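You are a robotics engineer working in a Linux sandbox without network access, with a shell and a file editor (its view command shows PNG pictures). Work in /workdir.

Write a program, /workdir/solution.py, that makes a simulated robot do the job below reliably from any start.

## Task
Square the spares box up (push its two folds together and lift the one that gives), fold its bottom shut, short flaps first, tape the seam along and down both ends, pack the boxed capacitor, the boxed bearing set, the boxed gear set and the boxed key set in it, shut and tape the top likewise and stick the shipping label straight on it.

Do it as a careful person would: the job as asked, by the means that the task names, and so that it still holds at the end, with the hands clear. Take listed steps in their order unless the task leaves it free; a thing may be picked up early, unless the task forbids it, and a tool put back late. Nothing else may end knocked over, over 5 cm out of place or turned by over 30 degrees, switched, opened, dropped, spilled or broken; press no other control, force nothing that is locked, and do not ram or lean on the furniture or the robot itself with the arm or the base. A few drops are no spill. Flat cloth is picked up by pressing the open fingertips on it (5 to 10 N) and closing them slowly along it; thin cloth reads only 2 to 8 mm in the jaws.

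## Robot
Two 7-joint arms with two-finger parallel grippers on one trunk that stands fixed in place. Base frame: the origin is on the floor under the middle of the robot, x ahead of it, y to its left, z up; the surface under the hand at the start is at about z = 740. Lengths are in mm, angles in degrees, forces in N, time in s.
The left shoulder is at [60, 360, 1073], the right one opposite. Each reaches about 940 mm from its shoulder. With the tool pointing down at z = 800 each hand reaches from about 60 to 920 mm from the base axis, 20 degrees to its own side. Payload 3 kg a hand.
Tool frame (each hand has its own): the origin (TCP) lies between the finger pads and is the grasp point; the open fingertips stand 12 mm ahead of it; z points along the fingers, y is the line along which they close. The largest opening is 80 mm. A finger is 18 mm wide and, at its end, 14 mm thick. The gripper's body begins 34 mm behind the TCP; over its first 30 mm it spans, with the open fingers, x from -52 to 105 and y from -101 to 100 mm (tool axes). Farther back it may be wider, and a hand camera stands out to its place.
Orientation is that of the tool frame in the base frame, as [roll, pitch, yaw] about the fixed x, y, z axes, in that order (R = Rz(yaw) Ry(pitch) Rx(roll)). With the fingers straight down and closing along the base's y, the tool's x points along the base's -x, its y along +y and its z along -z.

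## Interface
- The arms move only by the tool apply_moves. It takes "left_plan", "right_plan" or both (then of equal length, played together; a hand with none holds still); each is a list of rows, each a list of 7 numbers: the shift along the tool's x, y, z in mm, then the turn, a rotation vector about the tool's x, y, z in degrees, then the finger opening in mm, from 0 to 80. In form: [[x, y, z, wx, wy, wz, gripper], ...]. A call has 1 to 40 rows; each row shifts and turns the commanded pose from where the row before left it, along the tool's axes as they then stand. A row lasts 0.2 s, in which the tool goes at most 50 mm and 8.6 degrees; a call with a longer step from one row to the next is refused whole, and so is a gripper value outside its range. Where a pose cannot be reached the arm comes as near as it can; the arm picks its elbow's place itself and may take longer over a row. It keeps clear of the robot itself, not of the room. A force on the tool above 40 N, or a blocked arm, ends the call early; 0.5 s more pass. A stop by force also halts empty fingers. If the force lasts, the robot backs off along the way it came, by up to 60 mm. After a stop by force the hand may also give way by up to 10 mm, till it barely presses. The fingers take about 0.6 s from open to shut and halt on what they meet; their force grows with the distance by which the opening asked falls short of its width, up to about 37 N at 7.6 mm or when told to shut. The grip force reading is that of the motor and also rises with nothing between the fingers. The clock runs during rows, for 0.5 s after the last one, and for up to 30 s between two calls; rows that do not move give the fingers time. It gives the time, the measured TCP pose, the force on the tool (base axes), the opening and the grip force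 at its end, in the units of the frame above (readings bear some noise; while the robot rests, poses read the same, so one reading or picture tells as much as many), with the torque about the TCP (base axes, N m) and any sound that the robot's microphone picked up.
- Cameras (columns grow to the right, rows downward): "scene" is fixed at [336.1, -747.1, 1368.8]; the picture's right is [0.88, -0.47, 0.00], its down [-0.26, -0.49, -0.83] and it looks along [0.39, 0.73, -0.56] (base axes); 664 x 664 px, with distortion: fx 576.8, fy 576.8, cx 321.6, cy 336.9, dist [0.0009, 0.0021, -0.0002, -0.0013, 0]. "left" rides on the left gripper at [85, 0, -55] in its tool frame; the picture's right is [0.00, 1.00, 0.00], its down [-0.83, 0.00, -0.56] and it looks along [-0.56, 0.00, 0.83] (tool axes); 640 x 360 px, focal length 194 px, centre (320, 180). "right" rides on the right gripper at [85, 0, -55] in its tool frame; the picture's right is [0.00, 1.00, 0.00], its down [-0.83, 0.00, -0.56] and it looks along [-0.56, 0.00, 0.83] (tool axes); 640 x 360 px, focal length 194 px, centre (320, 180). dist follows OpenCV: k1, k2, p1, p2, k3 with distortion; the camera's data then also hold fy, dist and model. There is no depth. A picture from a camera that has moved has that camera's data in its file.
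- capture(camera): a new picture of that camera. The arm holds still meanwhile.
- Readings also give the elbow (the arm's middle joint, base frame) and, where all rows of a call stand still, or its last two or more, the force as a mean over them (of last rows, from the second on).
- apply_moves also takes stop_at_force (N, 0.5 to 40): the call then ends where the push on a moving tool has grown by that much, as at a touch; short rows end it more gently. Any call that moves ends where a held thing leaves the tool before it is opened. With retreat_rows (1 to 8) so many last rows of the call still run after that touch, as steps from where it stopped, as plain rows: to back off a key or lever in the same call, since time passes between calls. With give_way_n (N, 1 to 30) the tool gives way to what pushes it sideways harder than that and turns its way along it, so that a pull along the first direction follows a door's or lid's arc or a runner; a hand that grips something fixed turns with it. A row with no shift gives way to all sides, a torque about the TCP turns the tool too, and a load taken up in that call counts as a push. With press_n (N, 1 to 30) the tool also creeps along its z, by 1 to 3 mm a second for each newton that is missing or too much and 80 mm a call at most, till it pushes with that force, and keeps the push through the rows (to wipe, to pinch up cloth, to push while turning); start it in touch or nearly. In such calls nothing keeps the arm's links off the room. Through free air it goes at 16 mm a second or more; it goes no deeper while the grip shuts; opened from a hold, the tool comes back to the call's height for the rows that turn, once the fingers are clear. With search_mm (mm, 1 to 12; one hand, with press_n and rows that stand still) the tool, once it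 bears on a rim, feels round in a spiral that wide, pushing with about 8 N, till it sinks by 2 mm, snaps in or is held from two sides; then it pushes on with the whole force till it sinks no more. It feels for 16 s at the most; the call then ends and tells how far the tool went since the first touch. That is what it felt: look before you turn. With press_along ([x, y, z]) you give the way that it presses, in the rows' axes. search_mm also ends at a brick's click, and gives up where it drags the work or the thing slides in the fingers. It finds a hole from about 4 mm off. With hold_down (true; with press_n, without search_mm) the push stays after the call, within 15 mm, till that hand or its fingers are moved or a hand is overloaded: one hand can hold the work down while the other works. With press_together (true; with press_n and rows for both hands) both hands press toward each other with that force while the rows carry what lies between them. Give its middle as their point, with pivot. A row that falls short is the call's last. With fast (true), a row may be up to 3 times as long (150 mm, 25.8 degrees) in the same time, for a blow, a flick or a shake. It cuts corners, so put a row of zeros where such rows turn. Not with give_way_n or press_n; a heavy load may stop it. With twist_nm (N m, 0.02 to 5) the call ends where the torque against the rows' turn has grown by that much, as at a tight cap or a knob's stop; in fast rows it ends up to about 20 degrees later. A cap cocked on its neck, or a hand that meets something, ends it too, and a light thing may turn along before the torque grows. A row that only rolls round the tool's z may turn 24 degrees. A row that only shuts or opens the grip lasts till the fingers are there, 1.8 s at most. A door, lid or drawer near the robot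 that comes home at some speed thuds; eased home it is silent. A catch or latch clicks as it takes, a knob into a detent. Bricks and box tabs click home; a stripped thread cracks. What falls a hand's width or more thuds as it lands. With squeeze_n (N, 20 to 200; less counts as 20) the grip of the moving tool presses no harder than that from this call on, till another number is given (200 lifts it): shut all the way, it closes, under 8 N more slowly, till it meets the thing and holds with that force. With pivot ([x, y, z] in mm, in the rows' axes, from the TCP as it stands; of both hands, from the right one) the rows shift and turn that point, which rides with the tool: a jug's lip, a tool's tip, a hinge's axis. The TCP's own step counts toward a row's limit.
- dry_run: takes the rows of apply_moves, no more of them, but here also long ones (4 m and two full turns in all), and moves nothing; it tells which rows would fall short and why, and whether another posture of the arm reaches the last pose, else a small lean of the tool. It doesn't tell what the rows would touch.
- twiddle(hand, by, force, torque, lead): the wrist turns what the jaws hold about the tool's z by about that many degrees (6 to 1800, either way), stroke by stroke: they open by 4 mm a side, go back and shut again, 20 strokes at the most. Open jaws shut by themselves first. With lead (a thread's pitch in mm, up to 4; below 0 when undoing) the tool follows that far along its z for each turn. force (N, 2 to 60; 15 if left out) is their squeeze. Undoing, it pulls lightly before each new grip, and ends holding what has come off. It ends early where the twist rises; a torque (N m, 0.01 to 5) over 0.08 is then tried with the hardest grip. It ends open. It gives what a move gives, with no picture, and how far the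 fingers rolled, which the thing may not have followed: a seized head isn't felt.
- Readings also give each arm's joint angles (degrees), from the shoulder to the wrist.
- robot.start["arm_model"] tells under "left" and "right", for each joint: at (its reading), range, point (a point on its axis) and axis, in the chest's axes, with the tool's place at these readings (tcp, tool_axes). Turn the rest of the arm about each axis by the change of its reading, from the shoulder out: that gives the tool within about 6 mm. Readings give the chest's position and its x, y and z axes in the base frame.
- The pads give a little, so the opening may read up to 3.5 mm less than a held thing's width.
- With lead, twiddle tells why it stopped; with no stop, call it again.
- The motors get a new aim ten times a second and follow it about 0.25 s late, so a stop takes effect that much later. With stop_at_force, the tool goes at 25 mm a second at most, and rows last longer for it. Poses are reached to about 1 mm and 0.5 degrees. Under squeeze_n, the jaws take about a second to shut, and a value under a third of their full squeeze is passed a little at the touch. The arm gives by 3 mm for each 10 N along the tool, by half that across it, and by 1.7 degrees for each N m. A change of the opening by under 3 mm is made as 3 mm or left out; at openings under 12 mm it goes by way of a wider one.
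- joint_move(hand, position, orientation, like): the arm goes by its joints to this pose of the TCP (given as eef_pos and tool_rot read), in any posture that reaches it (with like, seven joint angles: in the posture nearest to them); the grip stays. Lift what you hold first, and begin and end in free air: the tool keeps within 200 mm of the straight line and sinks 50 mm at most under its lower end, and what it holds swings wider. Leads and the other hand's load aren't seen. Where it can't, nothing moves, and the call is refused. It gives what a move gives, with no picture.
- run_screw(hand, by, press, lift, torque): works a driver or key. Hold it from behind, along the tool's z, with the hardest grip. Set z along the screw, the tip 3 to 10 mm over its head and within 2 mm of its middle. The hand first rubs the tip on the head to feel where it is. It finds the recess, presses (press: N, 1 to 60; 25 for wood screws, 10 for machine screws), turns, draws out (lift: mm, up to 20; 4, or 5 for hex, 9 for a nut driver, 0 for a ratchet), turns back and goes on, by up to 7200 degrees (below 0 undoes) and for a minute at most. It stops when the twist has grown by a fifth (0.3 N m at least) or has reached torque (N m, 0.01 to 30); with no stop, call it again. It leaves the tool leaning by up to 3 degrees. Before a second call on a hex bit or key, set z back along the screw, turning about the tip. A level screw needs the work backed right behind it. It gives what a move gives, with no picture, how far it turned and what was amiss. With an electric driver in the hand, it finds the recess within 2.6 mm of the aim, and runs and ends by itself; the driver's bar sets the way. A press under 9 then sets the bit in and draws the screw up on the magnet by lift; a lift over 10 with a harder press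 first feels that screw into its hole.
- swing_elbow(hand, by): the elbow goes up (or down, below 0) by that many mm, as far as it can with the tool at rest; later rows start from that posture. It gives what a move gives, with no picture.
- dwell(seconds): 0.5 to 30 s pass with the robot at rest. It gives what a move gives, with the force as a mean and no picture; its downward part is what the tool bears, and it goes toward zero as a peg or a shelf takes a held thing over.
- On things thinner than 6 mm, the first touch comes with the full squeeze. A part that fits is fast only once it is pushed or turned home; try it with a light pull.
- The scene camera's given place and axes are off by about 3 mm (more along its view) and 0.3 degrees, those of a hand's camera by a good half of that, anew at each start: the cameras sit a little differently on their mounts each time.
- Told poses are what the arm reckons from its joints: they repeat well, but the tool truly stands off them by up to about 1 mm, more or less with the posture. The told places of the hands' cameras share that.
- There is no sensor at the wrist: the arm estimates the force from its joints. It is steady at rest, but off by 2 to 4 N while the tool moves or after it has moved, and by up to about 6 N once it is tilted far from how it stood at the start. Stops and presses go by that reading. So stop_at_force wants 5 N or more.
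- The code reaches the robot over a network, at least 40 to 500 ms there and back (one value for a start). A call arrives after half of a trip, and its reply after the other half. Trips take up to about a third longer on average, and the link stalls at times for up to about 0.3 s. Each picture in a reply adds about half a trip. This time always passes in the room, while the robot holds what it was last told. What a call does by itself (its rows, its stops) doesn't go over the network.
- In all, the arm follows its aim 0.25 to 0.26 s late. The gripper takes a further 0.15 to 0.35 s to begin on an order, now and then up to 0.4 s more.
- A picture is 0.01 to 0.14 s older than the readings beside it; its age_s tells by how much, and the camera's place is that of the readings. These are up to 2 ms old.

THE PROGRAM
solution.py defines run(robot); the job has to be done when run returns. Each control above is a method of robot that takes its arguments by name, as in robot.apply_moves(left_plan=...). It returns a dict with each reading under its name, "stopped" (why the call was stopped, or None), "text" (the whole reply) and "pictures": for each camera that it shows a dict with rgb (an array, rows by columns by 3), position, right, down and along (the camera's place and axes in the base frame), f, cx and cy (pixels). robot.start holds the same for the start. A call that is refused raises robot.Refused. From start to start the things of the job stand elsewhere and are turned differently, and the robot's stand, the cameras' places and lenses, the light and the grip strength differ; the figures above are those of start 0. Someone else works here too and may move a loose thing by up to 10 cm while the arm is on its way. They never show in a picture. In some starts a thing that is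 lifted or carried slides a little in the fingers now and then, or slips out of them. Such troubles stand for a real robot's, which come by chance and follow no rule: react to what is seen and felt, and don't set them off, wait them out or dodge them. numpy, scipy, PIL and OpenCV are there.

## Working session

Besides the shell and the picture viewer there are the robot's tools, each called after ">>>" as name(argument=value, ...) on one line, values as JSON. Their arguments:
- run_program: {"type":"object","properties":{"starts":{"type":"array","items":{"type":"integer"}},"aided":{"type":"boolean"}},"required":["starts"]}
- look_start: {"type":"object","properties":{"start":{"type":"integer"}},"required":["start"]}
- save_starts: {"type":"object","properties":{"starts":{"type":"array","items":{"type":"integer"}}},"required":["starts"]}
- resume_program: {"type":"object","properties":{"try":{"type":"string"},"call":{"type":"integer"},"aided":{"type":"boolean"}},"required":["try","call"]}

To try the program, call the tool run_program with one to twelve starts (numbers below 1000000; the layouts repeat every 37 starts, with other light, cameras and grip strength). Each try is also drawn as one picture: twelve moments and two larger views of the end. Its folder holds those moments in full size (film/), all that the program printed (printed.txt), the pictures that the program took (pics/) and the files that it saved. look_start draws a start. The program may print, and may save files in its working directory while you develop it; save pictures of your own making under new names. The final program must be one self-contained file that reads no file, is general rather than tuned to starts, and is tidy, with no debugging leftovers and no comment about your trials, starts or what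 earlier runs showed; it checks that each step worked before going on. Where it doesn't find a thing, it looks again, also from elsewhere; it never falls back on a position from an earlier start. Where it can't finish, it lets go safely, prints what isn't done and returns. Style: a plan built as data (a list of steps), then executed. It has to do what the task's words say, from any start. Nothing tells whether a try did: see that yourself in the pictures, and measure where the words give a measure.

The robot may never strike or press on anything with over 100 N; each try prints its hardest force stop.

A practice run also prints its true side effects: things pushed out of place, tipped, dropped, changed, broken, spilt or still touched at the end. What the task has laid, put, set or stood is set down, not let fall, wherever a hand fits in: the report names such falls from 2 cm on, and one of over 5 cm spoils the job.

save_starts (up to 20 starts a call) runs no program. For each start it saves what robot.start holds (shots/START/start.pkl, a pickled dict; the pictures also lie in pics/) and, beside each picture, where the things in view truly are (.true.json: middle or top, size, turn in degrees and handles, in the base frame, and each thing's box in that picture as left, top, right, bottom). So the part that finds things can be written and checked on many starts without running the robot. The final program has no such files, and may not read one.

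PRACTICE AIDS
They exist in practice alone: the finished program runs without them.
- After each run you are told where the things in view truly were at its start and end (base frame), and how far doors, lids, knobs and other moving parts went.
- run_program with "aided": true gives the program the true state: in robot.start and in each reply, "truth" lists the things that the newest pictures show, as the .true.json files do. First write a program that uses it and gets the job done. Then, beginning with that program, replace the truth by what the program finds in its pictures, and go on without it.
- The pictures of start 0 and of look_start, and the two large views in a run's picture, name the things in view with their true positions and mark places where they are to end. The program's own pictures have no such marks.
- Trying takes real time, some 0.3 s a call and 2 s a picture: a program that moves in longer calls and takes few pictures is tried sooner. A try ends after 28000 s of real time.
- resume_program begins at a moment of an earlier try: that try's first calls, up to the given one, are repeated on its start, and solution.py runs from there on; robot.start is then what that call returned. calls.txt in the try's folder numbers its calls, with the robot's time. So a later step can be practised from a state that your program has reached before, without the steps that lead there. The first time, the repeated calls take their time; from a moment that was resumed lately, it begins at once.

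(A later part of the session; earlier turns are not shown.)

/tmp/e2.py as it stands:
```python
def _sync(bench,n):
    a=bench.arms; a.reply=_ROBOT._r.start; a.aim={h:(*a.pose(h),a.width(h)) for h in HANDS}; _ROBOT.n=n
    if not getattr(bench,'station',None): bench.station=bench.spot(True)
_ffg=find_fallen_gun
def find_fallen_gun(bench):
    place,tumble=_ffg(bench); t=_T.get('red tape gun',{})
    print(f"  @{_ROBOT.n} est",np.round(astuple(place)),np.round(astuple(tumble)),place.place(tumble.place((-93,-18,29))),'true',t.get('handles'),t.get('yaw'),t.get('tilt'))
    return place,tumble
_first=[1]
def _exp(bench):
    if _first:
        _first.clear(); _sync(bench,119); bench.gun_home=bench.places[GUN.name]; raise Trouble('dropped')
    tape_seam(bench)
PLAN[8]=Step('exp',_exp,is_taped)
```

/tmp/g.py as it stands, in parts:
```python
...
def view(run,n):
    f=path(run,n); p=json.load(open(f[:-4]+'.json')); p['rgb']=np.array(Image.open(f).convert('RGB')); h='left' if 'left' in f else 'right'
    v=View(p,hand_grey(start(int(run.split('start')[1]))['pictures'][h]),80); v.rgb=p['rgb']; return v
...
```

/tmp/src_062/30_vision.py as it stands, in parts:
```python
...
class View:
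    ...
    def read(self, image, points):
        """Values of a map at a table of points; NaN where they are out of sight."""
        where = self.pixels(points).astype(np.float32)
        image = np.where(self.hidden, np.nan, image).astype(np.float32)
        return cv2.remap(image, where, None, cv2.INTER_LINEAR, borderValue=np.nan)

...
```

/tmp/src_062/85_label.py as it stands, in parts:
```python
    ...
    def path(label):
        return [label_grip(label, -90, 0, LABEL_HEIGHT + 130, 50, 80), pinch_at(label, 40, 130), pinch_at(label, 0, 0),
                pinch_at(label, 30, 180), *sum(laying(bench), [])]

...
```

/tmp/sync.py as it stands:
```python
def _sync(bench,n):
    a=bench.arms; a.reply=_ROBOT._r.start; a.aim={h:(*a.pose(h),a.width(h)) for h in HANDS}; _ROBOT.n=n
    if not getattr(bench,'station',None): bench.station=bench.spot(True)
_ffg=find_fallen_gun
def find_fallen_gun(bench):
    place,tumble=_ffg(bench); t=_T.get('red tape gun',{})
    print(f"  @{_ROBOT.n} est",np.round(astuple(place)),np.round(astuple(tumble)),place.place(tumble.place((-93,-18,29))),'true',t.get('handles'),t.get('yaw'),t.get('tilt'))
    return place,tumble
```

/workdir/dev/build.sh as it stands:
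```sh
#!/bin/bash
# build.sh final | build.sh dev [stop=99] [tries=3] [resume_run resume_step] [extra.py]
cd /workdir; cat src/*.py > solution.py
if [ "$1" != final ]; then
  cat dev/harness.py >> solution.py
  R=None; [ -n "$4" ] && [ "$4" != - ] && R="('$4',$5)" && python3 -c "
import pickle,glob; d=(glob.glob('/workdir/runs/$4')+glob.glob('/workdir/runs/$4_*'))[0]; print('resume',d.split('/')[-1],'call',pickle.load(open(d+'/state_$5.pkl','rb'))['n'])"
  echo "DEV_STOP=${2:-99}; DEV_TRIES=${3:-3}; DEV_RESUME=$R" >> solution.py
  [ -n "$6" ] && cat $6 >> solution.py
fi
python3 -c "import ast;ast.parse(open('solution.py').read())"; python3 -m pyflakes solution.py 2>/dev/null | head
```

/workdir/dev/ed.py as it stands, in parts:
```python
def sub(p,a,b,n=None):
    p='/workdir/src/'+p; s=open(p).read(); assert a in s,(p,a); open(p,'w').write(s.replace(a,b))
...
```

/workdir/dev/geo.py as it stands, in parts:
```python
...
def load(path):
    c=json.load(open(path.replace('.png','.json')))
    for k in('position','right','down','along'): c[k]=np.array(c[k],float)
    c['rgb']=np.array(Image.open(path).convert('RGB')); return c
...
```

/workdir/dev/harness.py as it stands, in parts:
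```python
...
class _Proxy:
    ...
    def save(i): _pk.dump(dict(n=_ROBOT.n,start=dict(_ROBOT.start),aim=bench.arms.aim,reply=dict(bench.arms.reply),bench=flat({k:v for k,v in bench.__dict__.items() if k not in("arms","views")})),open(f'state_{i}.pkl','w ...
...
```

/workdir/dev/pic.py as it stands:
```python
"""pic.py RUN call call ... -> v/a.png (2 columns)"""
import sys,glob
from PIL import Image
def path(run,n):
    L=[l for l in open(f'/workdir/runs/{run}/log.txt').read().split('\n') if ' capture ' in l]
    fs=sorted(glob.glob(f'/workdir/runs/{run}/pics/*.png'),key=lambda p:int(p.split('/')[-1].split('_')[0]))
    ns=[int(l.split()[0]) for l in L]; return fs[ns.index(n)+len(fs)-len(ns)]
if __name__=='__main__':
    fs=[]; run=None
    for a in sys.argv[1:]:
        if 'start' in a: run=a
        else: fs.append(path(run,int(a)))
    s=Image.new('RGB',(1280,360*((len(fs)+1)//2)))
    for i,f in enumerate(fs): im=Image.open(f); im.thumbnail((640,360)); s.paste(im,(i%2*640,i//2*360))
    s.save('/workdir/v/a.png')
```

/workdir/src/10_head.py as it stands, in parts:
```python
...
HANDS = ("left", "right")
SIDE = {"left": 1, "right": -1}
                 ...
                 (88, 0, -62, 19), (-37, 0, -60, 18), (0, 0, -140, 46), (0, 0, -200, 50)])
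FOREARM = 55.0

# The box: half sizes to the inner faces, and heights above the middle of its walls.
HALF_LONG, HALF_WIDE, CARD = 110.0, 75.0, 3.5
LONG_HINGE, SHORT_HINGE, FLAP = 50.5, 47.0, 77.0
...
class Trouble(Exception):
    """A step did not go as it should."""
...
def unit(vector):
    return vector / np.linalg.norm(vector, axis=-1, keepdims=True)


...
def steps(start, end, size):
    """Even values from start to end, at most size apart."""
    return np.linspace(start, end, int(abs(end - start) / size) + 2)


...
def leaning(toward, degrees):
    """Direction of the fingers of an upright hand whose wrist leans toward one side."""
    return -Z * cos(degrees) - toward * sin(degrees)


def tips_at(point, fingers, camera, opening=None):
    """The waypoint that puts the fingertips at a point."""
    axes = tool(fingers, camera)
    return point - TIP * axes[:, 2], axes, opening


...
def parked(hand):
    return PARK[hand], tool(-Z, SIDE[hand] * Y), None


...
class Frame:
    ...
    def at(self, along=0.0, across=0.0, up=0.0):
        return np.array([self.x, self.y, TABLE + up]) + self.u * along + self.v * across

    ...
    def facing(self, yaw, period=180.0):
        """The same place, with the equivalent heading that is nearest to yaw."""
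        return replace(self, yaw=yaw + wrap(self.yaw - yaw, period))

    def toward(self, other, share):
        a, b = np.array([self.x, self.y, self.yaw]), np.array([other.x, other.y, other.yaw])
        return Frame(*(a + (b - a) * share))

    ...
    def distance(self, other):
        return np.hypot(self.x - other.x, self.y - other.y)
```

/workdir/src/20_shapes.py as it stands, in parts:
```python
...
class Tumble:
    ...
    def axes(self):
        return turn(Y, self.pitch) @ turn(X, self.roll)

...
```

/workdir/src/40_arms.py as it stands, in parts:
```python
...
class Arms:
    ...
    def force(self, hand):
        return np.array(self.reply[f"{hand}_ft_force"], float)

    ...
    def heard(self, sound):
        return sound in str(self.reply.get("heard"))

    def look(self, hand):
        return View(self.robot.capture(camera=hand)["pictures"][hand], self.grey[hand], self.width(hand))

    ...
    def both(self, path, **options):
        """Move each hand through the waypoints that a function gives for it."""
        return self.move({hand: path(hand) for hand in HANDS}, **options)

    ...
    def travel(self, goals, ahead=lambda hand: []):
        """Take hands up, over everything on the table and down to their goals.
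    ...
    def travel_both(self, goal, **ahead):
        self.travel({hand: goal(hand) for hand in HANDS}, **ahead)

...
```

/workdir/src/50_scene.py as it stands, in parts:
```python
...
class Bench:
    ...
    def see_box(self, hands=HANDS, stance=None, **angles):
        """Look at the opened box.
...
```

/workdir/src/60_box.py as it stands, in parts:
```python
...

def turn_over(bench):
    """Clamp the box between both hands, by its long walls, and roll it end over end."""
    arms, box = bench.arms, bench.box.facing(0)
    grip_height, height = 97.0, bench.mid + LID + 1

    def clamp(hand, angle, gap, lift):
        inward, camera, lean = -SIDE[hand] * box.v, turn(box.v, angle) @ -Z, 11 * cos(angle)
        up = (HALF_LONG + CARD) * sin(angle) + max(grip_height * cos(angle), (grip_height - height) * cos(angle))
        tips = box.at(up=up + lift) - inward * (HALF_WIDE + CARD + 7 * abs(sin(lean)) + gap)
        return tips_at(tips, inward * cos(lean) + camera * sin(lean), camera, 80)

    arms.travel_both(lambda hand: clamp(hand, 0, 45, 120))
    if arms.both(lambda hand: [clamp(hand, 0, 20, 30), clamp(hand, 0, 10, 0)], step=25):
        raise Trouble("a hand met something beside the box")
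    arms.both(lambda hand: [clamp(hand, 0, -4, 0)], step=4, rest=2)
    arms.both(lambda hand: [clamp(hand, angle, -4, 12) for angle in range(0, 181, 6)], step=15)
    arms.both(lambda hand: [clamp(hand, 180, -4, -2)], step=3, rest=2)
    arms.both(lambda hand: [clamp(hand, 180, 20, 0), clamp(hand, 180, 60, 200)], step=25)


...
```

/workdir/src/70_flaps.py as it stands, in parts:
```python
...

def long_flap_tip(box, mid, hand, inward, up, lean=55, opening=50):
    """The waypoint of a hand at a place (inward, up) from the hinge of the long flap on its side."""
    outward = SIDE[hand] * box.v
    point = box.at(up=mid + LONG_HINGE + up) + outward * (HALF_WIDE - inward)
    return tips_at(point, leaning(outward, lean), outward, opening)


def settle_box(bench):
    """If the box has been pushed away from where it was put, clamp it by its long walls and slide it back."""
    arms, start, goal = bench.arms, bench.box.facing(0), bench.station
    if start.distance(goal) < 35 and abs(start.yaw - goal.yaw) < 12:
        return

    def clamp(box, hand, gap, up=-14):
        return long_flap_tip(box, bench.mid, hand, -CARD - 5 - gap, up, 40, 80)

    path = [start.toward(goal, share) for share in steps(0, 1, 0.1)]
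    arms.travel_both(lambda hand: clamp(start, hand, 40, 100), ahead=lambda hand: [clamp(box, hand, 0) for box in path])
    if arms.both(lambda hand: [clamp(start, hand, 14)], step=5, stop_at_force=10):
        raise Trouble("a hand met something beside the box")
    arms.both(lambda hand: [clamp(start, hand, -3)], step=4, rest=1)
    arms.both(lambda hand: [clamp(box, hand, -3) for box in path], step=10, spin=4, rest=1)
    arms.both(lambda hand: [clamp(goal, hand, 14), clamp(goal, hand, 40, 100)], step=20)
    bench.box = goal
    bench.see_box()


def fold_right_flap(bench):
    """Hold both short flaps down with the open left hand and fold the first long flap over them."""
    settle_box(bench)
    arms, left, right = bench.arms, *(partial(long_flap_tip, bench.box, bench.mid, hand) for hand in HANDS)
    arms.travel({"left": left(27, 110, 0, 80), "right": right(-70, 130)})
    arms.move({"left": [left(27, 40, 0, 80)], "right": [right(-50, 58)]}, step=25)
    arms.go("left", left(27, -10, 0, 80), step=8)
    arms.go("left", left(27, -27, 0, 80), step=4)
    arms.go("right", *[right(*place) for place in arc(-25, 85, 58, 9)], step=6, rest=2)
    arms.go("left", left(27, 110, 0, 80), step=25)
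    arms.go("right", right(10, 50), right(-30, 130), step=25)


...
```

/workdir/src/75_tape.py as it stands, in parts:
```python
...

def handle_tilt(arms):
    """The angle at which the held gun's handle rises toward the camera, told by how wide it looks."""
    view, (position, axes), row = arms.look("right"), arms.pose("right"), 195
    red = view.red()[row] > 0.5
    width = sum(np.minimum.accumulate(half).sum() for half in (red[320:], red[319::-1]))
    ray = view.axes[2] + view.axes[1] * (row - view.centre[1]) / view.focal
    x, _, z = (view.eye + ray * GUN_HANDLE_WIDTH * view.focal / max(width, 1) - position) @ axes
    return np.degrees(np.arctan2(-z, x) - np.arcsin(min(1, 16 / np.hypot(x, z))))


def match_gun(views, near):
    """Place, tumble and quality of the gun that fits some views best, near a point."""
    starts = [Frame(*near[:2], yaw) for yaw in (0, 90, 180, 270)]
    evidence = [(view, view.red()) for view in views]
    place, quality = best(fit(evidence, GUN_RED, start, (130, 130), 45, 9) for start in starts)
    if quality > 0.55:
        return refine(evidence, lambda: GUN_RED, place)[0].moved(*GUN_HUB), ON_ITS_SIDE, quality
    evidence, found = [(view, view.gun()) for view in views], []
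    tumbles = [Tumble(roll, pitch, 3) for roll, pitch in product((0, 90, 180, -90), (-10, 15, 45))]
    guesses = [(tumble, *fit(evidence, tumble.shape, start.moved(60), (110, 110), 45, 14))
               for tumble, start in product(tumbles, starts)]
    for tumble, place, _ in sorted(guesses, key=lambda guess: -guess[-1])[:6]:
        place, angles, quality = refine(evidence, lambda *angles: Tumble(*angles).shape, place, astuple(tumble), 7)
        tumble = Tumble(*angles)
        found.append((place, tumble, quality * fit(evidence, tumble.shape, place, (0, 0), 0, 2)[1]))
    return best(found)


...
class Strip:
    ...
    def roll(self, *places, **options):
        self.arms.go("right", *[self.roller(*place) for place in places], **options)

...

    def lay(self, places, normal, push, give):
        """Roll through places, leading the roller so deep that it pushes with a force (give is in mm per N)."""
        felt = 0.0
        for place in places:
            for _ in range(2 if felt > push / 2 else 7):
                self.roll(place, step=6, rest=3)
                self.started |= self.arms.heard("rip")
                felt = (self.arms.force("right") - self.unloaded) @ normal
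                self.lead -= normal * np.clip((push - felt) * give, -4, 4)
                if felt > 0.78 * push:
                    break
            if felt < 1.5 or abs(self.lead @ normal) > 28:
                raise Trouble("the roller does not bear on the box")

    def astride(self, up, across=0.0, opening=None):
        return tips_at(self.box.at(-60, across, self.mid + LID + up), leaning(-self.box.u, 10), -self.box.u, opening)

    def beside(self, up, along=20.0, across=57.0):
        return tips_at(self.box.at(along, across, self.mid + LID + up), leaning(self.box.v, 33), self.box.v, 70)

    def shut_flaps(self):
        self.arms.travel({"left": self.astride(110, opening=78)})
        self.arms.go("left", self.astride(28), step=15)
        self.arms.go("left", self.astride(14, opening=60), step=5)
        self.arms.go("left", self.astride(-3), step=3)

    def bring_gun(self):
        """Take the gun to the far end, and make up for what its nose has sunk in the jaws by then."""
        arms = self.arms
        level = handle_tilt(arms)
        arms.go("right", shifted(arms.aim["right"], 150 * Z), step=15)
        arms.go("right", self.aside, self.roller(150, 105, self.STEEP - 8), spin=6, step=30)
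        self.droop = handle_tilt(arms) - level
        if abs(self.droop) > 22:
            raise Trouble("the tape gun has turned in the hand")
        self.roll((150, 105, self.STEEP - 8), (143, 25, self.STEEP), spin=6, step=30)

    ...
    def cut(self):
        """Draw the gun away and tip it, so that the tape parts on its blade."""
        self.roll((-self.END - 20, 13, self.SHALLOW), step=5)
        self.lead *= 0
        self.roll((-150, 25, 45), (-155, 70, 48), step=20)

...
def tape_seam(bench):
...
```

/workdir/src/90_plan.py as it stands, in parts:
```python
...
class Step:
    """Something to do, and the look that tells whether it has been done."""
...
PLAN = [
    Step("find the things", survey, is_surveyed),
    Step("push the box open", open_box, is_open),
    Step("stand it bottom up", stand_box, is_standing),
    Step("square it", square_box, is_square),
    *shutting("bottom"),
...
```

```bash
cd /workdir && python3 - <<'E'
import sys; sys.path.insert(0,'/workdir/dev'); from layout import *
R=raw('063_start13')
for n in sorted(R):
    kw,r=R[n]
    if 164<=n<=170 or 187<=n<=192:
        T={t['name']:t for t in r.get('truth',[])}; t=T.get('spares box inside') or T.get('spares box')
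        print(n,t and (t['name'][-6:],t.get('centre') or t.get('top'),t['yaw'],t.get('tilt')),np.round(r['left_ft_force']),np.round(r['right_ft_force']),r['left_wrist_torque'])
E
ls runs/063_start13/pics | tail -30 | tr '\n' ' '; ls runs/063_start13/film
```

```text
165 ('inside', [670.0, -45.0, 911.0], 21.0, None) [-0. -2. -1.] [ 3.  1. -0.] [0.02, -0.06, 0.04]
166 ('inside', [670.0, -45.0, 911.0], 21.0, None) [-1. -1.  1.] [ 3.  0. -1.] [0.12, 0.2, -0.09]
167 ('inside', [670.0, -45.0, 911.0], 21.0, None) [-4.  7. -0.] [ 6. -8. -1.] [-0.01, 0.24, -0.16]
168 ('inside', [713.0, -170.0, 911.0], -15.0, None) [ 1.  6. -0.] [ 1. -5. -2.] [-0.2, 0.14, 0.29]
169 ('inside', [713.0, -170.0, 911.0], -15.0, None) [ 0. -0. -0.] [ 4.  1. -2.] [-0.17, 0.37, 0.06]
170 ('inside', [713.0, -170.0, 911.0], -15.0, None) [-0. -4.  0.] [ 1. -2. -2.] [0.25, 0.07, -0.08]
187 ('inside', [713.0, -170.0, 911.0], -15.0, None) [-0. -0.  1.] [ 2.  2. -3.] [-0.28, 0.17, 0.27]
188 ('inside', [713.0, -170.0, 911.0], -15.0, None) [-2.  0. -0.] [ 3.  0. -2.] [-0.12, 0.12, 0.24]
189 ('inside', [713.0, -167.0, 911.0], -16.0, None) [2. 8. 2.] [ 2. -8. -3.] [0.1, 0.05, 0.04]
190 ('inside', [712.0, -170.0, 911.0], -15.0, None) [ 3.  7. -2.] [ 0. -6. -3.] [-0.14, 0.22, 0.39]
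191 ('inside', [712.0, -170.0, 911.0], -15.0, None) [ 1. -3.  0.] [ 2.  1. -4.] [-0.07, 0.3, -0.04]
192 ('inside', [712.0, -170.0, 911.0], -15.0, None) [ 0. -1. -0.] [ 2. -1. -2.] [-0.08, 0.01, -0.14]
202_right.json 202_right.png 210_left.json 210_left.png 211_right.json 211_right.png 213_left.json 213_left.png 214_right.json 214_right.png 222_left.json 222_left.png 223_right.json 223_right.png 226_left.json 226_left.png 234_left.json 234_left.png 235_right.json 235_right.png 237_left.json 237_left.png 238_right.json 238_right.png 245_left.json 245_left.png 246_right.json 246_right.png 250_left.json 250_left.png 00_211s.png
01_223s.png
02_256s.png
03_270s.png
04_286s.png
05_303s.png
06_341s.png
07_360s.png
08_380s.png
09_402s.png
10_450s.png
11_469s.png
```

```bash
cd /workdir && cat > /tmp/p.py <<'E'
from ed import *
cut('70_flaps.py','def long_flap_tip','    arms.travel({"left": left(27, 110','''def long_flap_tip(bench, hand, inward, up, lean=55, opening=50):
    """The waypoint of a hand at a place (inward, up) from the hinge of the long flap on its side."""
    outward = SIDE[hand] * bench.box.v
    point = bench.box.at(up=bench.mid + LONG_HINGE + up) + outward * (HALF_WIDE - inward)
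    return tips_at(point, leaning(outward, lean), outward, opening)


def fold_right_flap(bench):
    """Hold both short flaps down with the open left hand and fold the first long flap over them."""
    arms, left, right = bench.arms, *(partial(long_flap_tip, bench, hand) for hand in HANDS)
''')
sub('70_flaps.py','''    settle_box(bench)
    arms, left, right = bench.arms, *(partial(long_flap_tip, bench.box, bench.mid, hand) for hand in HANDS)''','''    arms, left, right = bench.arms, *(partial(long_flap_tip, bench, hand) for hand in HANDS)''')
sub('60_box.py','''def turn_over(bench):''','''def settle_box(bench):
    """If the folded box has been pushed off its place, slide it back with open hands astride two opposite corners."""
    arms, start, goal = bench.arms, bench.box.facing(0), bench.station
    if start.distance(goal) < 35 and abs(start.yaw - goal.yaw) < 12:
        return

    def fork(box, hand, gap, up=-18):
        side = SIDE[hand]
        outward = side * unit(box.v - box.u)
        corner = box.at(-side * (HALF_LONG + CARD), side * (HALF_WIDE + CARD), bench.mid + LONG_HINGE + up)
        return tips_at(corner + (gap - 31) * outward, -Z, outward, 80)

    path = [start.toward(goal, share) for share in steps(0, 1, 0.1)]
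    arms.travel_both(lambda hand: fork(start, hand, 16, 50), ahead=lambda hand: [fork(box, hand, 0) for box in path])
    if arms.both(lambda hand: [fork(start, hand, 16)], step=5, stop_at_force=10):
        raise Trouble("a hand met the box instead of going astride it")
    arms.both(lambda hand: [fork(box, hand, 2) for box in path], step=8, spin=4, rest=1)
    arms.both(lambda hand: [fork(goal, hand, 12), fork(goal, hand, 12, 60)], step=15)
    bench.box = goal
    bench.see_box()


def turn_over(bench):''')
sub('75_tape.py','''self.arms.travel({"left": self.astride(110, opening=78)})''','''self.arms.travel({"left": self.astride(110, opening=78), "right": parked("right")})''')
E
PYTHONPATH=dev python3 /tmp/p.py; cat /tmp/sync.py > /tmp/e2.py; cat >> /tmp/e2.py <<'E'
_first=[1]
def _exp(bench):
    if _first:
        _first.clear(); _sync(bench,163); raise Trouble('dropped')
    tape_seam(bench)
PLAN[8]=Step('exp',_exp,is_taped)
E
dev/build.sh dev 10 3 057_start13 8 /tmp/e2.py; grep -E "^16[0-4] " runs/063_start13/log.txt | cut -c1-100
```

```text
resume 057_start13 call 87
160 t360.2 capture look:668<peer:789<views_of:902 right
161 t365.8 apply_moves cross:747<travel:769<park:783 | l [ 467.6  340.6 1101.2] F[-1.6 -1.8 -1.1] w8
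162 t369.3 apply_moves cross:747<travel:769<peer:788 | l [ 647.7   81.7 1109.4] F[-3.9 -2.1 -1.5] w8
163 t369.3 capture look:668<peer:789<views_of:902 left
164 t369.3 capture look:668<peer:789<views_of:902 right
```

>>> resume_program(try="063_start13", call=163, aided=true)

```text
start 13: the program ran to its end; ended at 480 s after 52 calls; force stops 0; side effects: none; picture: runs/064_start13/film.png
truly, at the start (base frame, mm): spares box middle [525.0, -120.0, 742.0], turned -90.0 degrees; boxed capacitor middle [696.0, 230.0, 767.0], turned 147.0 degrees; spares box inside top [480.0, -120.0, 818.0], turned -90.0 degrees; boxed bearing set middle [610.0, 286.0, 766.0], turned 152.0 degrees; boxed gear set middle [641.0, 141.0, 769.0], turned 142.0 degrees; boxed key set middle [551.0, 188.0, 765.0], turned 159.0 degrees; shipping label middle [749.0, -345.0, 815.0], turned -90.0 degrees; spares box back wall middle [525.0, -270.0, 751.0], turned to 178.0 degrees (shut 90.0, open 0.0); spares box right wall middle [525.0, -305.0, 744.0], turned to 2.0 degrees (shut 90.0, open 0.0); spares box back top flap middle [614.0, -270.0, 751.0], turned to 0.0 degrees (shut 90.0, open 0.0); spares box right top flap middle [610.0, -305.0, 744.0], turned to -0.0 degrees (shut 90.0, open 0.0); spares box back bottom flap middle [436.0, -270.0, 751.0], turned to 0.0 degrees (shut 90.0, open 0.0); spares box right bottom flap middle [440.0, -305.0, 744.0], turned to -0.0 degrees (shut 90.0, open 0.0); red tape gun middle [536.0, -489.0, 769.0], turned 0.0 degrees; label feeder middle [775.0, -345.0, 777.0], turned -90.0 degrees; spares box front top flap middle [614.0, -120.0, 742.0], turned to 0.0 degrees (shut 90.0, open 0.0)
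truly, at the end (base frame, mm): spares box middle [697.0, -97.0, 866.0], turned 26.0 degrees; boxed capacitor middle [696.0, 230.0, 767.0], turned 147.0 degrees; spares box inside top [664.0, -27.0, 911.0], turned 26.0 degrees; boxed bearing set middle [610.0, 286.0, 766.0], turned 152.0 degrees; boxed gear set middle [641.0, 141.0, 769.0], turned 142.0 degrees; boxed key set middle [551.0, 188.0, 765.0], turned 159.0 degrees; shipping label middle [749.0, -345.0, 815.0], turned -90.0 degrees; spares box left bottom flap middle [601.0, -59.0, 914.0], turned to 88.8 degrees (shut 90.0, open 0.0); spares box left wall middle [566.0, -74.0, 866.0], turned to 87.4 degrees (shut 90.0, open 0.0); spares box back bottom flap middle [649.0, 20.0, 943.0], turned to 46.5 degrees (shut 90.0, open 0.0); spares box front bottom flap middle [684.0, -69.0, 940.0], turned to 52.8 degrees (shut 90.0, open 0.0); spares box back wall middle [637.0, 45.0, 866.0], turned to 92.6 degrees (shut 90.0, open 0.0); spares box right bottom flap middle [733.0, 7.0, 914.0], turned to 88.6 degrees (shut 90.0, open 0.0); spares box left top flap middle [566.0, -74.0, 782.0], turned to 0.0 degrees (shut 90.0, open 0.0); spares box front top flap middle [697.0, -96.0, 778.0], turned to 0.8 degrees (shut 90.0, open 0.0); spares box right wall middle [768.0, 23.0, 866.0], turned to 87.4 degrees (shut 90.0, open 0.0)
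truly, parts that move: spares box back wall turns from 90 (shut) to 0 (open) degrees: 178 at the start, 90.2 to 178 on the way, 92.6 at the end; spares box right wall turns from 90 (shut) to 0 (open) degrees: 2 at the start, 2 to 89.8 on the way, 87.4 at the end; spares box back top flap turns from 90 (shut) to 0 (open) degrees: 0 at the start, 0 to 1.4 on the way, 1.4 at the end; spares box right top flap turns from 90 (shut) to 0 (open) degrees: -0 at the start, -0 to -0 on the way, 0 at the end; spares box back bottom flap turns from 90 (shut) to 0 (open) degrees: 0 at the start, 0 to 60.3 on the way, 46.5 at the end; spares box right bottom flap turns from 90 (shut) to 0 (open) degrees: -0 at the start, -0 to 88.9 on the way, 88.6 at the end; spares box front top flap turns from 90 (shut) to 0 (open) degrees: 0 at the start, 0 to 0.8 on the way, 0.8 at the end; spares box left wall turns from 90 (shut) to 0 (open) degrees: 89.6 at the start, 87.4 to 89.8 on the way, 87.4 at the end
exp: dropped
exp: the left and the right hand stopped (out of reach)
exp: the left and the right hand stopped (out of reach)
FAILED 8@87 exp t480 e[ 2.  2.4 -0.4] [88 90 56 59]/87.4 [89 89 53 46]
```

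```bash
cd /workdir && grep -vE "^      fit|capture" runs/064_start13/log.txt | sed -n '3,16p' | cut -c1-260
```

```text
165 t375.8 apply_moves cross:747<travel:769<peer:788 | l [ 612.2  -25.  1110.4] F[-3.4 -0.1 -1.1] w80.0 | r [ 612.3 -275.3 1110.3] F[ 0.4 -1.6 -1. ] w80.0
168 t380.7 apply_moves cross:747<travel:769<peer:788 | l [ 645.    82.3 1109.7] F[-2.   0.5  0.5] w80.0 | r [ 644.7 -166.8 1109.2] F[ 1.3  0.3 -0.1] w80.0
171 t384.8 apply_moves cross:747<travel:769<park:783 | l [ 644.7   82.3 1109.5] F[-1.8 -0.8 -1.1] w80.0 | r [ 470.5 -440.1 1100.7] F[ 1.4  0.7 -0.3] w80.0
172 t388.8 apply_moves cross:747<travel:769<peer:788 | l [ 528.6  -82.  1033.8] F[ 0.2 -1.3  0.7] w80.0 | r [ 470.1 -440.4 1100.7] F[ 0.4 -0.1 -0.3] w80.0
174 t393.7 apply_moves cross:747<travel:769<travel_both:780 | l [550.6 -17.6 977.7] F[-2.7 -1.2  1.8] w80.0 | r [792.3 -70.  978.4] F[1.4 0.5 0.1] w80.0
175 t397.3 apply_moves settle_box:1275<tape_seam:1604<_exp:1970 | l [551.4 -17.2 911.4] F[-0.3 -0.7  4.7] w80.0 | r [791.7 -69.5 910.5] F[2.5 0.4 0.4] w80.0
176 t398.4 apply_moves settle_box:1277<tape_seam:1604<_exp:1970 | l [558.2 -19.5 910.8] F[-2.6 -0.3  1.5] w80.0 | r [778.8 -64.  910.8] F[ 4.4  0.2 -0.1] w80.0
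      >> left hand out of reach, approached as far as the arm can: row 2 (row 2: the arm would meet the other arm; short by 6.0 mm and 0.0 degrees)
177 t399.8 apply_moves grip:720<get_clear:1850<outcome:1869 | l [558.3 -19.6 910.8] F[-2.1 -0.1  1.1] w80.0 | r [778.8 -64.1 910.7] F[3.8 0.2 0.2] w80.0
178 t401.1 apply_moves grip:720<get_clear:1850<outcome:1869 | l [558.4 -19.6 910.8] F[-1.9 -0.1  1.1] w80.0 | r [778.8 -64.1 910.7] F[3.9 0.1 0.3] w80.0
179 t402.9 apply_moves get_clear:1854<outcome:1869<attempt:1875 | l [558.9 -19.6 940.2] F[-1.  -0.4 -0.8] w80.0 | r [778.8 -64.2 910.7] F[ 3.2 -0.9  0.1] w80.0
180 t403.9 apply_moves rise:731<get_clear:1855<outcome:1869 | l [558.9 -19.6 941.7] F[-2.3 -0.2 -2.7] w80.0 | r [778.7 -64.1 910.8] F[ 2.9 -0.9  0.3] w80.0
      >> left hand out of reach, approached as far as the arm can: row 1 (row 1: the arm would meet the other arm; short by 38.0 mm and 0.0 degrees)
181 t405.0 apply_moves get_clear:1854<outcome:1869<attempt:1875 | l [558.8 -19.3 941.5] F[-1.2 -1.2 -1.2] w80.0 | r [778.9 -63.1 941.1] F[ 1.  -1.3 -1.2] w80.0
```

```bash
cd /workdir && cat > /tmp/p.py <<'E'
from ed import *
sub('60_box.py','def fork(box, hand, gap, up=-18):','def fork(box, hand, gap, up=-27):')
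sub('60_box.py','return tips_at(corner + (gap - 31) * outward, -Z, outward, 80)','return tips_at(corner + (gap - 31) * outward, leaning(side * box.v, 20), outward, 80)')
sub('60_box.py','fork(start, hand, 16, 50)','fork(start, hand, 16, 45)')
E
PYTHONPATH=dev python3 /tmp/p.py; dev/build.sh dev 10 3 057_start13 8 /tmp/e2.py
```

```text
resume 057_start13 call 87
```

>>> resume_program(try="063_start13", call=163, aided=true)

```text
start 13: the program ran to its end; ended at 653 s after 132 calls; force stops 0; side effects: none; picture: runs/065_start13/film.png
truly, at the start (base frame, mm): spares box middle [525.0, -120.0, 742.0], turned -90.0 degrees; boxed capacitor middle [696.0, 230.0, 767.0], turned 147.0 degrees; spares box inside top [480.0, -120.0, 818.0], turned -90.0 degrees; boxed bearing set middle [610.0, 286.0, 766.0], turned 152.0 degrees; boxed gear set middle [641.0, 141.0, 769.0], turned 142.0 degrees; boxed key set middle [551.0, 188.0, 765.0], turned 159.0 degrees; shipping label middle [749.0, -345.0, 815.0], turned -90.0 degrees; spares box back wall middle [525.0, -270.0, 751.0], turned to 178.0 degrees (shut 90.0, open 0.0); spares box right wall middle [525.0, -305.0, 744.0], turned to 2.0 degrees (shut 90.0, open 0.0); spares box back top flap middle [614.0, -270.0, 751.0], turned to 0.0 degrees (shut 90.0, open 0.0); spares box right top flap middle [610.0, -305.0, 744.0], turned to -0.0 degrees (shut 90.0, open 0.0); spares box back bottom flap middle [436.0, -270.0, 751.0], turned to 0.0 degrees (shut 90.0, open 0.0); spares box right bottom flap middle [440.0, -305.0, 744.0], turned to -0.0 degrees (shut 90.0, open 0.0); red tape gun middle [536.0, -489.0, 769.0], turned 0.0 degrees; label feeder middle [775.0, -345.0, 777.0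], turned -90.0 degrees; spares box front top flap middle [614.0, -120.0, 742.0], turned to 0.0 degrees (shut 90.0, open 0.0)
truly, at the end (base frame, mm): spares box middle [618.0, -225.0, 866.0], turned -12.0 degrees; boxed capacitor middle [696.0, 230.0, 767.0], turned 147.0 degrees; spares box inside top [635.0, -150.0, 911.0], turned -12.0 degrees; boxed bearing set middle [610.0, 286.0, 766.0], turned 152.0 degrees; boxed gear set middle [641.0, 141.0, 769.0], turned 142.0 degrees; boxed key set middle [551.0, 188.0, 765.0], turned 159.0 degrees; shipping label middle [749.0, -345.0, 815.0], turned -90.0 degrees; spares box left bottom flap middle [563.0, -135.0, 913.0], turned to 89.9 degrees (shut 90.0, open 0.0); spares box left wall middle [526.0, -127.0, 866.0], turned to 89.6 degrees (shut 90.0, open 0.0); spares box back bottom flap middle [644.0, -113.0, 917.0], turned to 90.2 degrees (shut 90.0, open 0.0); spares box front bottom flap middle [626.0, -188.0, 917.0], turned to 89.8 degrees (shut 90.0, open 0.0); spares box back wall middle [652.0, -75.0, 866.0], turned to 90.4 degrees (shut 90.0, open 0.0); spares box left top flap middle [526.0, -127.0, 782.0], turned to 0.0 degrees (shut 90.0, open 0.0); spares box front top flap middle [618.0, -225.0, 778.0], turned to 0.5 degrees (shut 90.0, open 0.0); red tape gun middle [541.0, -491.0, 769.0], turned 1.0 degrees; picking board middle [625.0, 208.0, 746.0], turned 150.0 degrees
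truly, parts that move: spares box back wall turns from 90 (shut) to 0 (open) degrees: 178 at the start, 90.4 to 178 on the way, 90.4 at the end; spares box right wall turns from 90 (shut) to 0 (open) degrees: 2 at the start, 2 to 89.6 on the way, 89.6 at the end; spares box back top flap turns from 90 (shut) to 0 (open) degrees: 0 at the start, -0.3 to 1.3 on the way, 0.6 at the end; spares box right top flap turns from 90 (shut) to 0 (open) degrees: -0 at the start, -0 to -0 on the way, 0 at the end; spares box back bottom flap turns from 90 (shut) to 0 (open) degrees: 0 at the start, 0 to 90.3 on the way, 90.2 at the end; spares box right bottom flap turns from 90 (shut) to 0 (open) degrees: -0 at the start, -0 to 90 on the way, 89.9 at the end; spares box front top flap turns from 90 (shut) to 0 (open) degrees: 0 at the start, 0 to 1 on the way, 0.5 at the end; spares box front bottom flap turns from 90 (shut) to 0 (open) degrees: 51.7 at the start, 51.7 to 89.9 on the way, 89.8 at the end
exp: dropped
exp: the roller does not bear on the box
  @262 est [ 579. -479.    0.] [0 0 6] [ 450.1 -506.7  769. ] true [[448.0, -508.0, 769.0]] 1.0 0
exp: the tape gun has turned in the hand
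FAILED 8@87 exp t653 e[ 2.1 2.2 -1.5] [91 90 85 89]/89.6 [90 90 90 90]
```

```bash
cd /workdir && grep -vE "^      fit|capture" runs/065_start13/log.txt | awk '/^17[4-9] /,/^22[0-9] /' | grep -E "^(17[5-9]|19[0-9]|2[0-4][0-9]) " | sed -E 's/apply_moves //; s/<[a-z_]*:[0-9]*<[a-z_]*:[0-9]* / /' | cut -c1-150 | sed -E 's/\| l \[[^]]*\] F\[[^]]*\] w[0-9.]* //' | head -60
```

```text
175 t396.9 settle_box:1275 | r [793.6 -73.5 901.3] F[ 2.8 -1.3 -0.2] w80.0
176 t404.8 settle_box:1277 | r [ 708.9 -234.5  900.6] F[ 3.8  0.1 -0.9] w80.0
177 t406.9 settle_box:1278 | r [ 714.2 -243.1  987.3] F[ 0.3 -0.5 -3.4] w80.0
178 t409.3 cross:747 | r [ 610.  -275.5 1110. ] F[ 2.5  0.2 -0.6] w80.0
191 t432.7 bring_gun:1554 | r [ 510.9 -508.1  917.3] F[ 2.5 -1.3 -6.9] w22.0
192 t439.8 bring_gun:1555 | r [ 821.9 -190.4 1142.2] F[ 5.3  1.  -7.3] w22.0
194 t442.2 roll:1517 | r [ 837.1 -194.2 1055.5] F[ 3.9  2.1 -7.6] w22.0
195 t443.9 roll:1517 | r [ 830.2 -191.7 1038.8] F[ 5.5  1.7 -7.1] w22.0
196 t445.6 roll:1517 | r [ 820.5 -189.7 1039.1] F[ 4.4  2.1 -7.8] w22.0
197 t447.2 roll:1517 | r [ 817.5 -189.1 1038.9] F[ 6.   0.9 -9.2] w22.0
198 t448.7 roll:1517 | r [ 814.4 -188.8 1039. ] F[ 8.4  1.1 -7.9] w22.1
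199 t450.2 roll:1517 | r [ 812.1 -187.7 1038.8] F[ 9.9  0.  -7.9] w22.2
200 t452.2 roll:1517 | r [ 811.4 -188.2 1050.8] F[ 8.4  2.  -9.3] w22.3
201 t453.7 roll:1517 | r [ 809.  -187.3 1050.9] F[ 8.7  1.6 -8.4] w22.6
202 t455.6 roll:1517 | r [ 806.9 -186.8 1063.5] F[ 8.3  1.9 -8.6] w22.7
203 t457.1 roll:1517 | r [ 804.2 -186.4 1064.2] F[ 9.2  1.3 -8.4] w23.0
204 t459.0 roll:1517 | r [ 803.  -185.3 1075.8] F[ 9.1  1.8 -9. ] w23.2
205 t460.6 roll:1517 | r [ 801.2 -185.4 1076.4] F[11.   1.4 -8.1] w23.3
206 t463.3 roll:1517 | r [ 787.7 -182.  1103.7] F[ 6.   1.  -9.5] w22.0
207 t465.1 roll:1517 | r [ 787.6 -181.6 1096.8] F[ 4.5  2.5 -8.4] w22.0
208 t466.6 roll:1517 | r [ 787.5 -181.3 1094.9] F[ 4.4  2.5 -5.8] w22.0
209 t468.1 roll:1517 | r [ 787.8 -181.8 1094.2] F[ 4.2  2.4 -1.6] w22.0
210 t470.3 roll:1517 | r [ 764.8 -177.  1093.9] F[ 5.7  0.9 -0.3] w22.0
211 t472.6 roll:1517 | r [ 740.4 -171.5 1094. ] F[ 6.1  1.7 -0.6] w22.0
212 t477.7 seam:1574 | r [ 740.5 -171.4 1093.7] F[ 4.   2.2 -0.6] w22.0
213 t479.8 seam:1575 | r [ 740.3 -171.4 1093.8] F[ 4.3  1.6 -1. ] w22.0
214 t481.8 roll:1517 | r [ 724.4 -167.2 1099.7] F[ 6.2  3.3 -2.9] w22.1
215 t484.7 roll:1517 | r [ 683.1 -158.  1104.7] F[ 6.3  1.4 -0.1] w22.1
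216 t487.6 roll:1517 | r [ 641.  -148.5 1106.3] F[ 5.2  2.2 -4.3] w22.0
217 t489.1 roll:1517 | r [ 641.3 -148.1 1106.3] F[ 4.4  1.5 -0.9] w22.0
218 t492.1 roll:1517 | r [ 600.2 -138.4 1104.4] F[ 4.3  3.5 -4.7] w22.0
219 t493.6 roll:1517 | r [ 599.7 -138.3 1104.3] F[ 4.6  3.5 -1.1] w22.0
220 t496.5 roll:1517 | r [ 559.  -129.1 1099.1] F[ 5.7  2.9 -3. ] w22.0
```

```bash
cd /workdir && grep -E "handle_tilt" runs/065_start13/log.txt | cut -c1-60; python3 - <<'E'
import sys; sys.path.insert(0,'/workdir/dev'); from layout import *
R=raw('065_start13'); last=None
for n in sorted(R):
    kw,r=R[n]; T={t['name']:t for t in r.get('truth',[])}; t=T.get('red tape gun')
    if t and r['right_width']<30:
        ax=Rotation.from_euler('xyz',r['right_tool_rot'],degrees=True).as_matrix(); p=np.array(r['right_eef_pos'])
        c=(np.array(t['centre'])-p)@ax; h=(np.array(t['handles'][0])-p)@ax; d=h-c
        s=f"{np.degrees(np.arctan2(-d[2],d[0])):.0f}"
        if s!=last: print(n,s,np.round(h),r['right_width'],r['right_gripper_force'],r.get('heard'))
        last=s
E
```

```text
190 t429.6 capture look:668<handle_tilt:1401<bring_gun:1553 
193 t439.8 capture look:668<handle_tilt:1401<bring_gun:1556 
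275 t605.2 capture look:668<handle_tilt:1401<bring_gun:1553 
278 t615.7 capture look:668<handle_tilt:1401<bring_gun:1556 
189 0 [65.  0. -2.] 22.0 19.9 None
192 14 [ 63.  -0. -16.] 22.0 20.0 None
195 15 [ 63.  -0. -17.] 22.0 19.7 None
196 14 [ 63.  -0. -17.] 22.0 20.0 None
201 13 [ 63.  -2. -15.] 22.6 19.8 None
202 12 [ 62.  -3. -14.] 22.7 19.7 None
218 13 [ 61.  -0. -14.] 22.0 20.3 rip
220 12 [ 62.  -0. -14.] 22.0 19.7 rip
223 13 [ 62.  -0. -14.] 22.0 19.9 rip
224 12 [ 61.  -0. -14.] 22.0 20.0 rip
225 13 [ 61.  -0. -14.] 22.0 19.9 None
227 12 [ 61.   0. -14.] 22.1 20.8 None
238 13 [ 58.  12. -14.] 25.8 19.8 None
241 12 [ 58.  12. -13.] 25.7 20.5 None
244 18 [ 58.   3. -20.] 22.7 20.2 None
246 8 [60. -0. -8.] 22.0 20.2 None
247 0 [61.  0.  0.] 22.0 19.9 None
274 -0 [65.  0.  0.] 22.0 20.0 None
276 0 [65.  0. -0.] 22.0 19.4 None
277 18 [ 61.  -0. -20.] 22.0 19.5 None
284 19 [ 61.  -0. -19.] 22.0 19.9 None
286 7 [64.  0. -7.] 22.0 20.1 None
287 0 [64. -0.  2.] 22.0 20.0 None
```

```bash
cd /workdir && python3 - <<'E'
import sys; sys.path.insert(0,'/workdir/dev'); from layout import *
R=raw('065_start13')
for n in sorted(R):
    kw,r=R[n]
    if 225<=n<=243: print(n,np.round(r['right_eef_pos']),np.round(r['right_ft_force'],1),r['right_wrist_torque'],r['right_width'],r['right_gripper_force'],r.get('heard'),np.round(r['left_ft_force']))
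S={}
for d in sorted(glob.glob('runs/0[3-6]*_start*')):
    try: R=raw(d.split('/')[1])
    except Exception: continue
    f=[r['right_gripper_force'] for kw,r in R.values() if 20<r.get('right_width',0)<24 and r['right_gripper_force']>5]
    if f: S[int(d.split('start')[1])]=round(float(np.median(f)))
print(sorted(S.items()))
E
```

```text
225 [ 387.  -88. 1065.] [ 4.8  2.3 -9.1] [0.55, 0.15, 0.3] 22.0 19.9 None [-3.  0. 17.]
226 [ 387.  -88. 1040.] [ 3.1  2.2 -6.5] [0.1, 0.3, 0.22] 22.0 20.3 None [-3. -0. 17.]
227 [ 398.  -91. 1040.] [ 1.5  2.  -7.9] [0.29, 0.63, 0.24] 22.1 20.8 None [-2. -0. 17.]
228 [ 401.  -91. 1040.] [ 0.5  3.  -8.3] [0.37, 0.66, 0.15] 22.4 20.1 None [-2. -1. 17.]
229 [ 404.  -92. 1040.] [ 0.5  2.9 -7.8] [0.41, 0.63, 0.14] 22.8 20.2 None [-2. -0. 16.]
230 [ 406.  -93. 1040.] [ 0.1  3.1 -8. ] [0.42, 0.67, 0.13] 23.2 20.1 None [-2. -1. 16.]
231 [ 408.  -93. 1040.] [ 0.3  2.  -8. ] [0.39, 0.67, 0.2] 23.4 20.4 None [-2. -1. 17.]
232 [ 411.  -93. 1040.] [ 1.8  3.3 -8.2] [0.42, 0.71, 0.22] 23.8 20.1 None [-2. -1. 17.]
233 [ 415.  -94. 1040.] [-0.2  4.1 -8.9] [0.43, 0.67, 0.06] 24.2 20.1 None [-1. -1. 16.]
234 [ 416.  -94. 1030.] [ 1.2  4.3 -6.5] [0.28, 0.9, 0.3] 24.5 19.9 None [-1. -1. 16.]
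235 [ 419.  -95. 1029.] [ 0.6  4.6 -7.2] [0.33, 0.87, 0.21] 25.0 20.3 None [-1. -1. 16.]
236 [ 422.  -96. 1019.] [-1.1  2.8 -6.6] [0.24, 0.81, 0.3] 25.3 20.2 snap [-0. -1. 16.]
237 [ 422.  -96. 1008.] [ 0.1  3.7 -5.5] [0.25, 0.9, 0.38] 25.4 19.5 None [-0. -1. 16.]
238 [ 424.  -96. 1008.] [-1.3  3.5 -5.1] [0.23, 0.89, 0.23] 25.8 19.8 None [-0. -1. 16.]
239 [ 425.  -97. 1131.] [  4.5   3.3 -10.1] [0.62, 0.1, 0.2] 25.8 20.4 None [-0. -0. 16.]
240 [ 426.  -98. 1131.] [ 3.3  3.3 -8.4] [0.44, 0.19, 0.14] 25.8 20.0 None [-0. -2. -1.]
241 [ 629. -452. 1058.] [ 4.8  2.3 -7.6] [0.36, 0.29, 0.35] 25.7 20.5 None [-0. -2.  0.]
242 [ 628. -452. 1058.] [ 4.8  2.1 -7.9] [0.41, 0.25, 0.39] 25.7 19.8 None [-1. -1.  1.]
243 [ 628. -452. 1057.] [ 5.3  1.6 -8.4] [0.46, 0.29, 0.52] 25.7 20.1 None [ 0. -0. -0.]
[(4, 31), (5, 32), (8, 23), (13, 20), (14, 42), (15, 31), (18, 29), (21, 30), (31, 27)]
```

```bash
cd /workdir && cat > /tmp/h.py <<'E'
exec(open('/tmp/g.py').read().split("def settle")[0])
import re
rows=[]
for run in ('059_start13','062_start13','065_start13'):
    try: R=raw(run)
    except Exception: continue
    for l in open(f'runs/{run}/log.txt'):
        if 'capture' in l and 'handle_tilt' in l:
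            n=int(l.split()[0]); r=R[max(k for k in R if k<=n)][1]; T=pickle.load(open(f'runs/{run}/truth_{n}.pkl','rb')); t=T.get('red tape gun')
            if not t: continue
            v=view(run,n); ax=Rotation.from_euler('xyz',r['right_tool_rot'],degrees=True).as_matrix(); p=np.array(r['right_eef_pos'])
            c=(np.array(t['centre'])-p)@ax; h=(np.array(t['handles'][0])-p)@ax; d=h-c
            W=[]
            for row in (150,170,195,215):
                red=v.red()[row]>0.5; W.append(int(sum(np.minimum.accumulate(half).sum() for half in (red[320:], red[319::-1]))))
            ray=v.axes[2]+v.axes[1]*(195-v.centre[1])/v.focal; x,_,z=(v.eye+ray*22*v.focal/max(W[2],1)-p)@ax
            print(run,n,f"true {np.degrees(np.arctan2(-d[2],d[0])):.1f}",np.round(h),W,f'{np.degrees(np.arctan2(-z,x)-np.arcsin(16/np.hypot(x,z))):.1f}',round(v.focal))
            rows.append(v.rgb[::2,::2])
Image.fromarray(np.hstack(rows[-4:])).save('v/a.png')
E
python3 /tmp/h.py; grep -E "is_taped" runs/065_start13/log.txt | grep capture | cut -c1-80
```

```text
062_start13 93 true 0.1 [66.  1. -1.] [87, 81, 74, 67] -6.7 194
062_start13 95 true 0.3 [65.  0. -1.] [87, 81, 73, 67] -7.7 194
062_start13 97 true 15.6 [ 63.   0. -18.] [182, 157, 130, 108] 11.6 194
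062_start13 114 true -0.1 [65. -0. -1.] [87, 83, 77, 73] -4.5 194
062_start13 116 true 15.6 [ 61.  -1. -18.] [181, 154, 129, 105] 11.8 194
062_start13 118 true 16.2 [ 62.  -0. -19.] [188, 159, 132, 113] 12.1 194
065_start13 190 true 0.2 [65.  0. -2.] [88, 83, 75, 69] -5.8 194
065_start13 193 true 14.4 [ 63.  -0. -16.] [158, 141, 119, 98] 9.5 194
065_start13 275 true -0.1 [65.  0.  0.] [85, 79, 71, 65] -9.3 194
065_start13 278 true 17.8 [ 61.  -1. -19.] [214, 186, 146, 103] 13.4 194
173 t388.9 capture look:668<peer:789<is_taped:1625 left
255 t567.3 capture look:668<peer:789<is_taped:1625 left
295 t652.9 capture look:668<peer:789<is_taped:1625 left
```

```bash
cd /workdir && python3 dev/pic.py 065_start13 251 252 255 2>&1 | tail -1; grep -E "^25[0-9] .*capture" runs/065_start13/log.txt | cut -c1-80
```

```text
251 t560.4 capture look:668<peer:789<views_of:902 left
252 t560.4 capture look:668<peer:789<views_of:902 right
255 t567.3 capture look:668<peer:789<is_taped:1625 left
257 t571.4 capture look:668<peer:789<views_from:898 left
258 t571.4 capture look:668<peer:789<views_from:898 right
```

View /workdir/v/a.png

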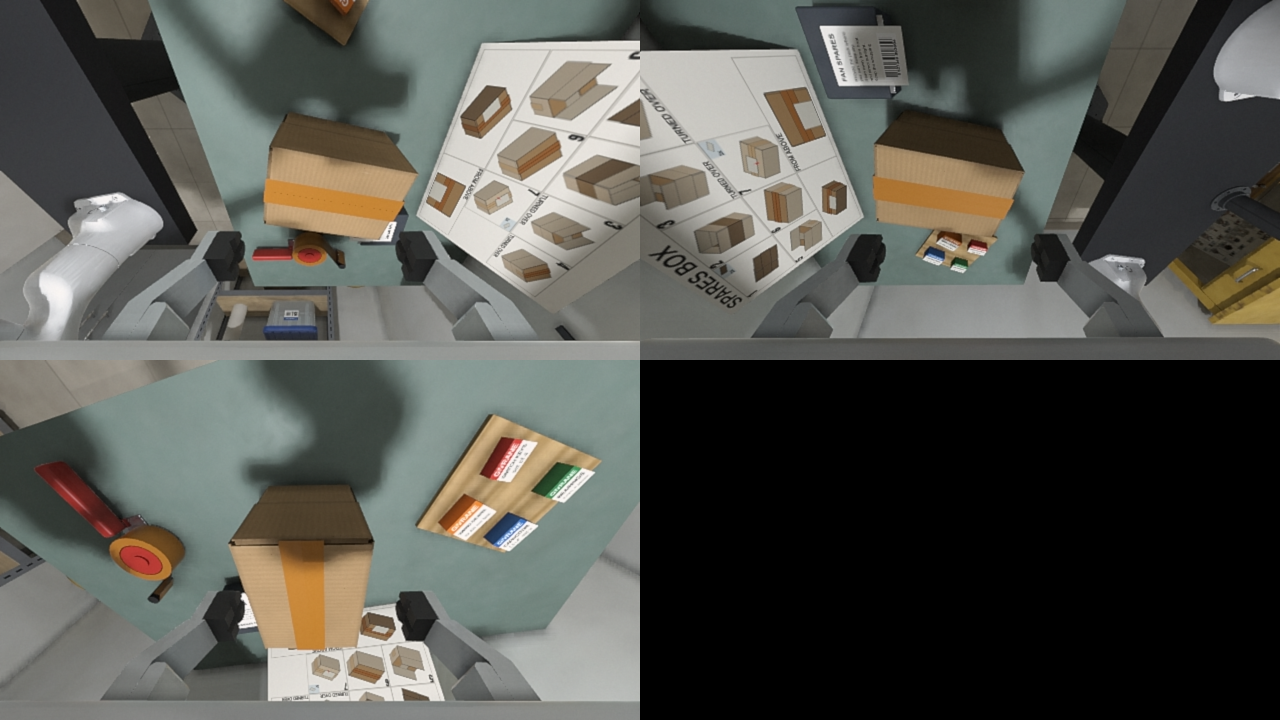

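```bash
cd /workdir && cat > /tmp/p.py <<'E'
from ed import *
cut('75_tape.py','def handle_tilt','def match_gun','''def handle_pixels(arms):
    """How wide the held gun's handle looks; it grows as the handle rises toward the camera."""
    red = arms.look("right").red()[170] > 0.5
    return max(1, sum(np.minimum.accumulate(half).sum() for half in (red[320:], red[319::-1])))


''')
sub('75_tape.py','level = handle_tilt(arms)','level = handle_pixels(arms)')
sub('75_tape.py','''        self.droop = handle_tilt(arms) - level
        if abs(self.droop) > 22:''','''        self.droop = CAMERA_ELEVATION * (1 - level / handle_pixels(arms))
        if abs(self.droop) > 24:''')
sub('10_head.py','''FOREARM = 55.0
''','''FOREARM = 55.0
CAMERA_ELEVATION = 33.0         # seen from the TCP, the hand's camera stands this far above the tool's x
''')
cut('75_tape.py','    def lay(self','    def astride','''    def lay(self, places, normal, push, give):
        """Roll through places, leading the roller so deep that it pushes with a force (give is in mm per N).

        Where the handle begins to prise the jaws apart, the roller pushes as hard as the grip allows.
        """
        arms, felt = self.arms, 0.0
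        for place in places:
            for _ in range(2 if felt > push / 2 else 7):
                width = arms.width("right")
                self.roll(place, step=6, rest=3)
                self.started |= arms.heard("rip")
                felt, prised = (arms.force("right") - self.unloaded) @ normal, arms.width("right") > width + 0.25
                self.lead -= normal * np.clip((push - felt) * give, -4, 4)
                if prised or felt > 0.78 * push:
                    break
            if (felt < 1.5 and not prised) or abs(self.lead @ normal) > 28:
                raise Trouble("the roller does not bear on the box")

''')
E
PYTHONPATH=dev python3 /tmp/p.py; dev/build.sh dev; OMP_NUM_THREADS=1 timeout 500 python3 dev/mock.py 3 2>&1 | tail -4
```

```text
           ~~~~~~~~~~~~~~~~~~~~~~~~~~~~~~~~~~~~~~~~~~~~~~~~~~~~~~~^^
    raise self._value
TypeError: 'NoneType' object is not subscriptable
```

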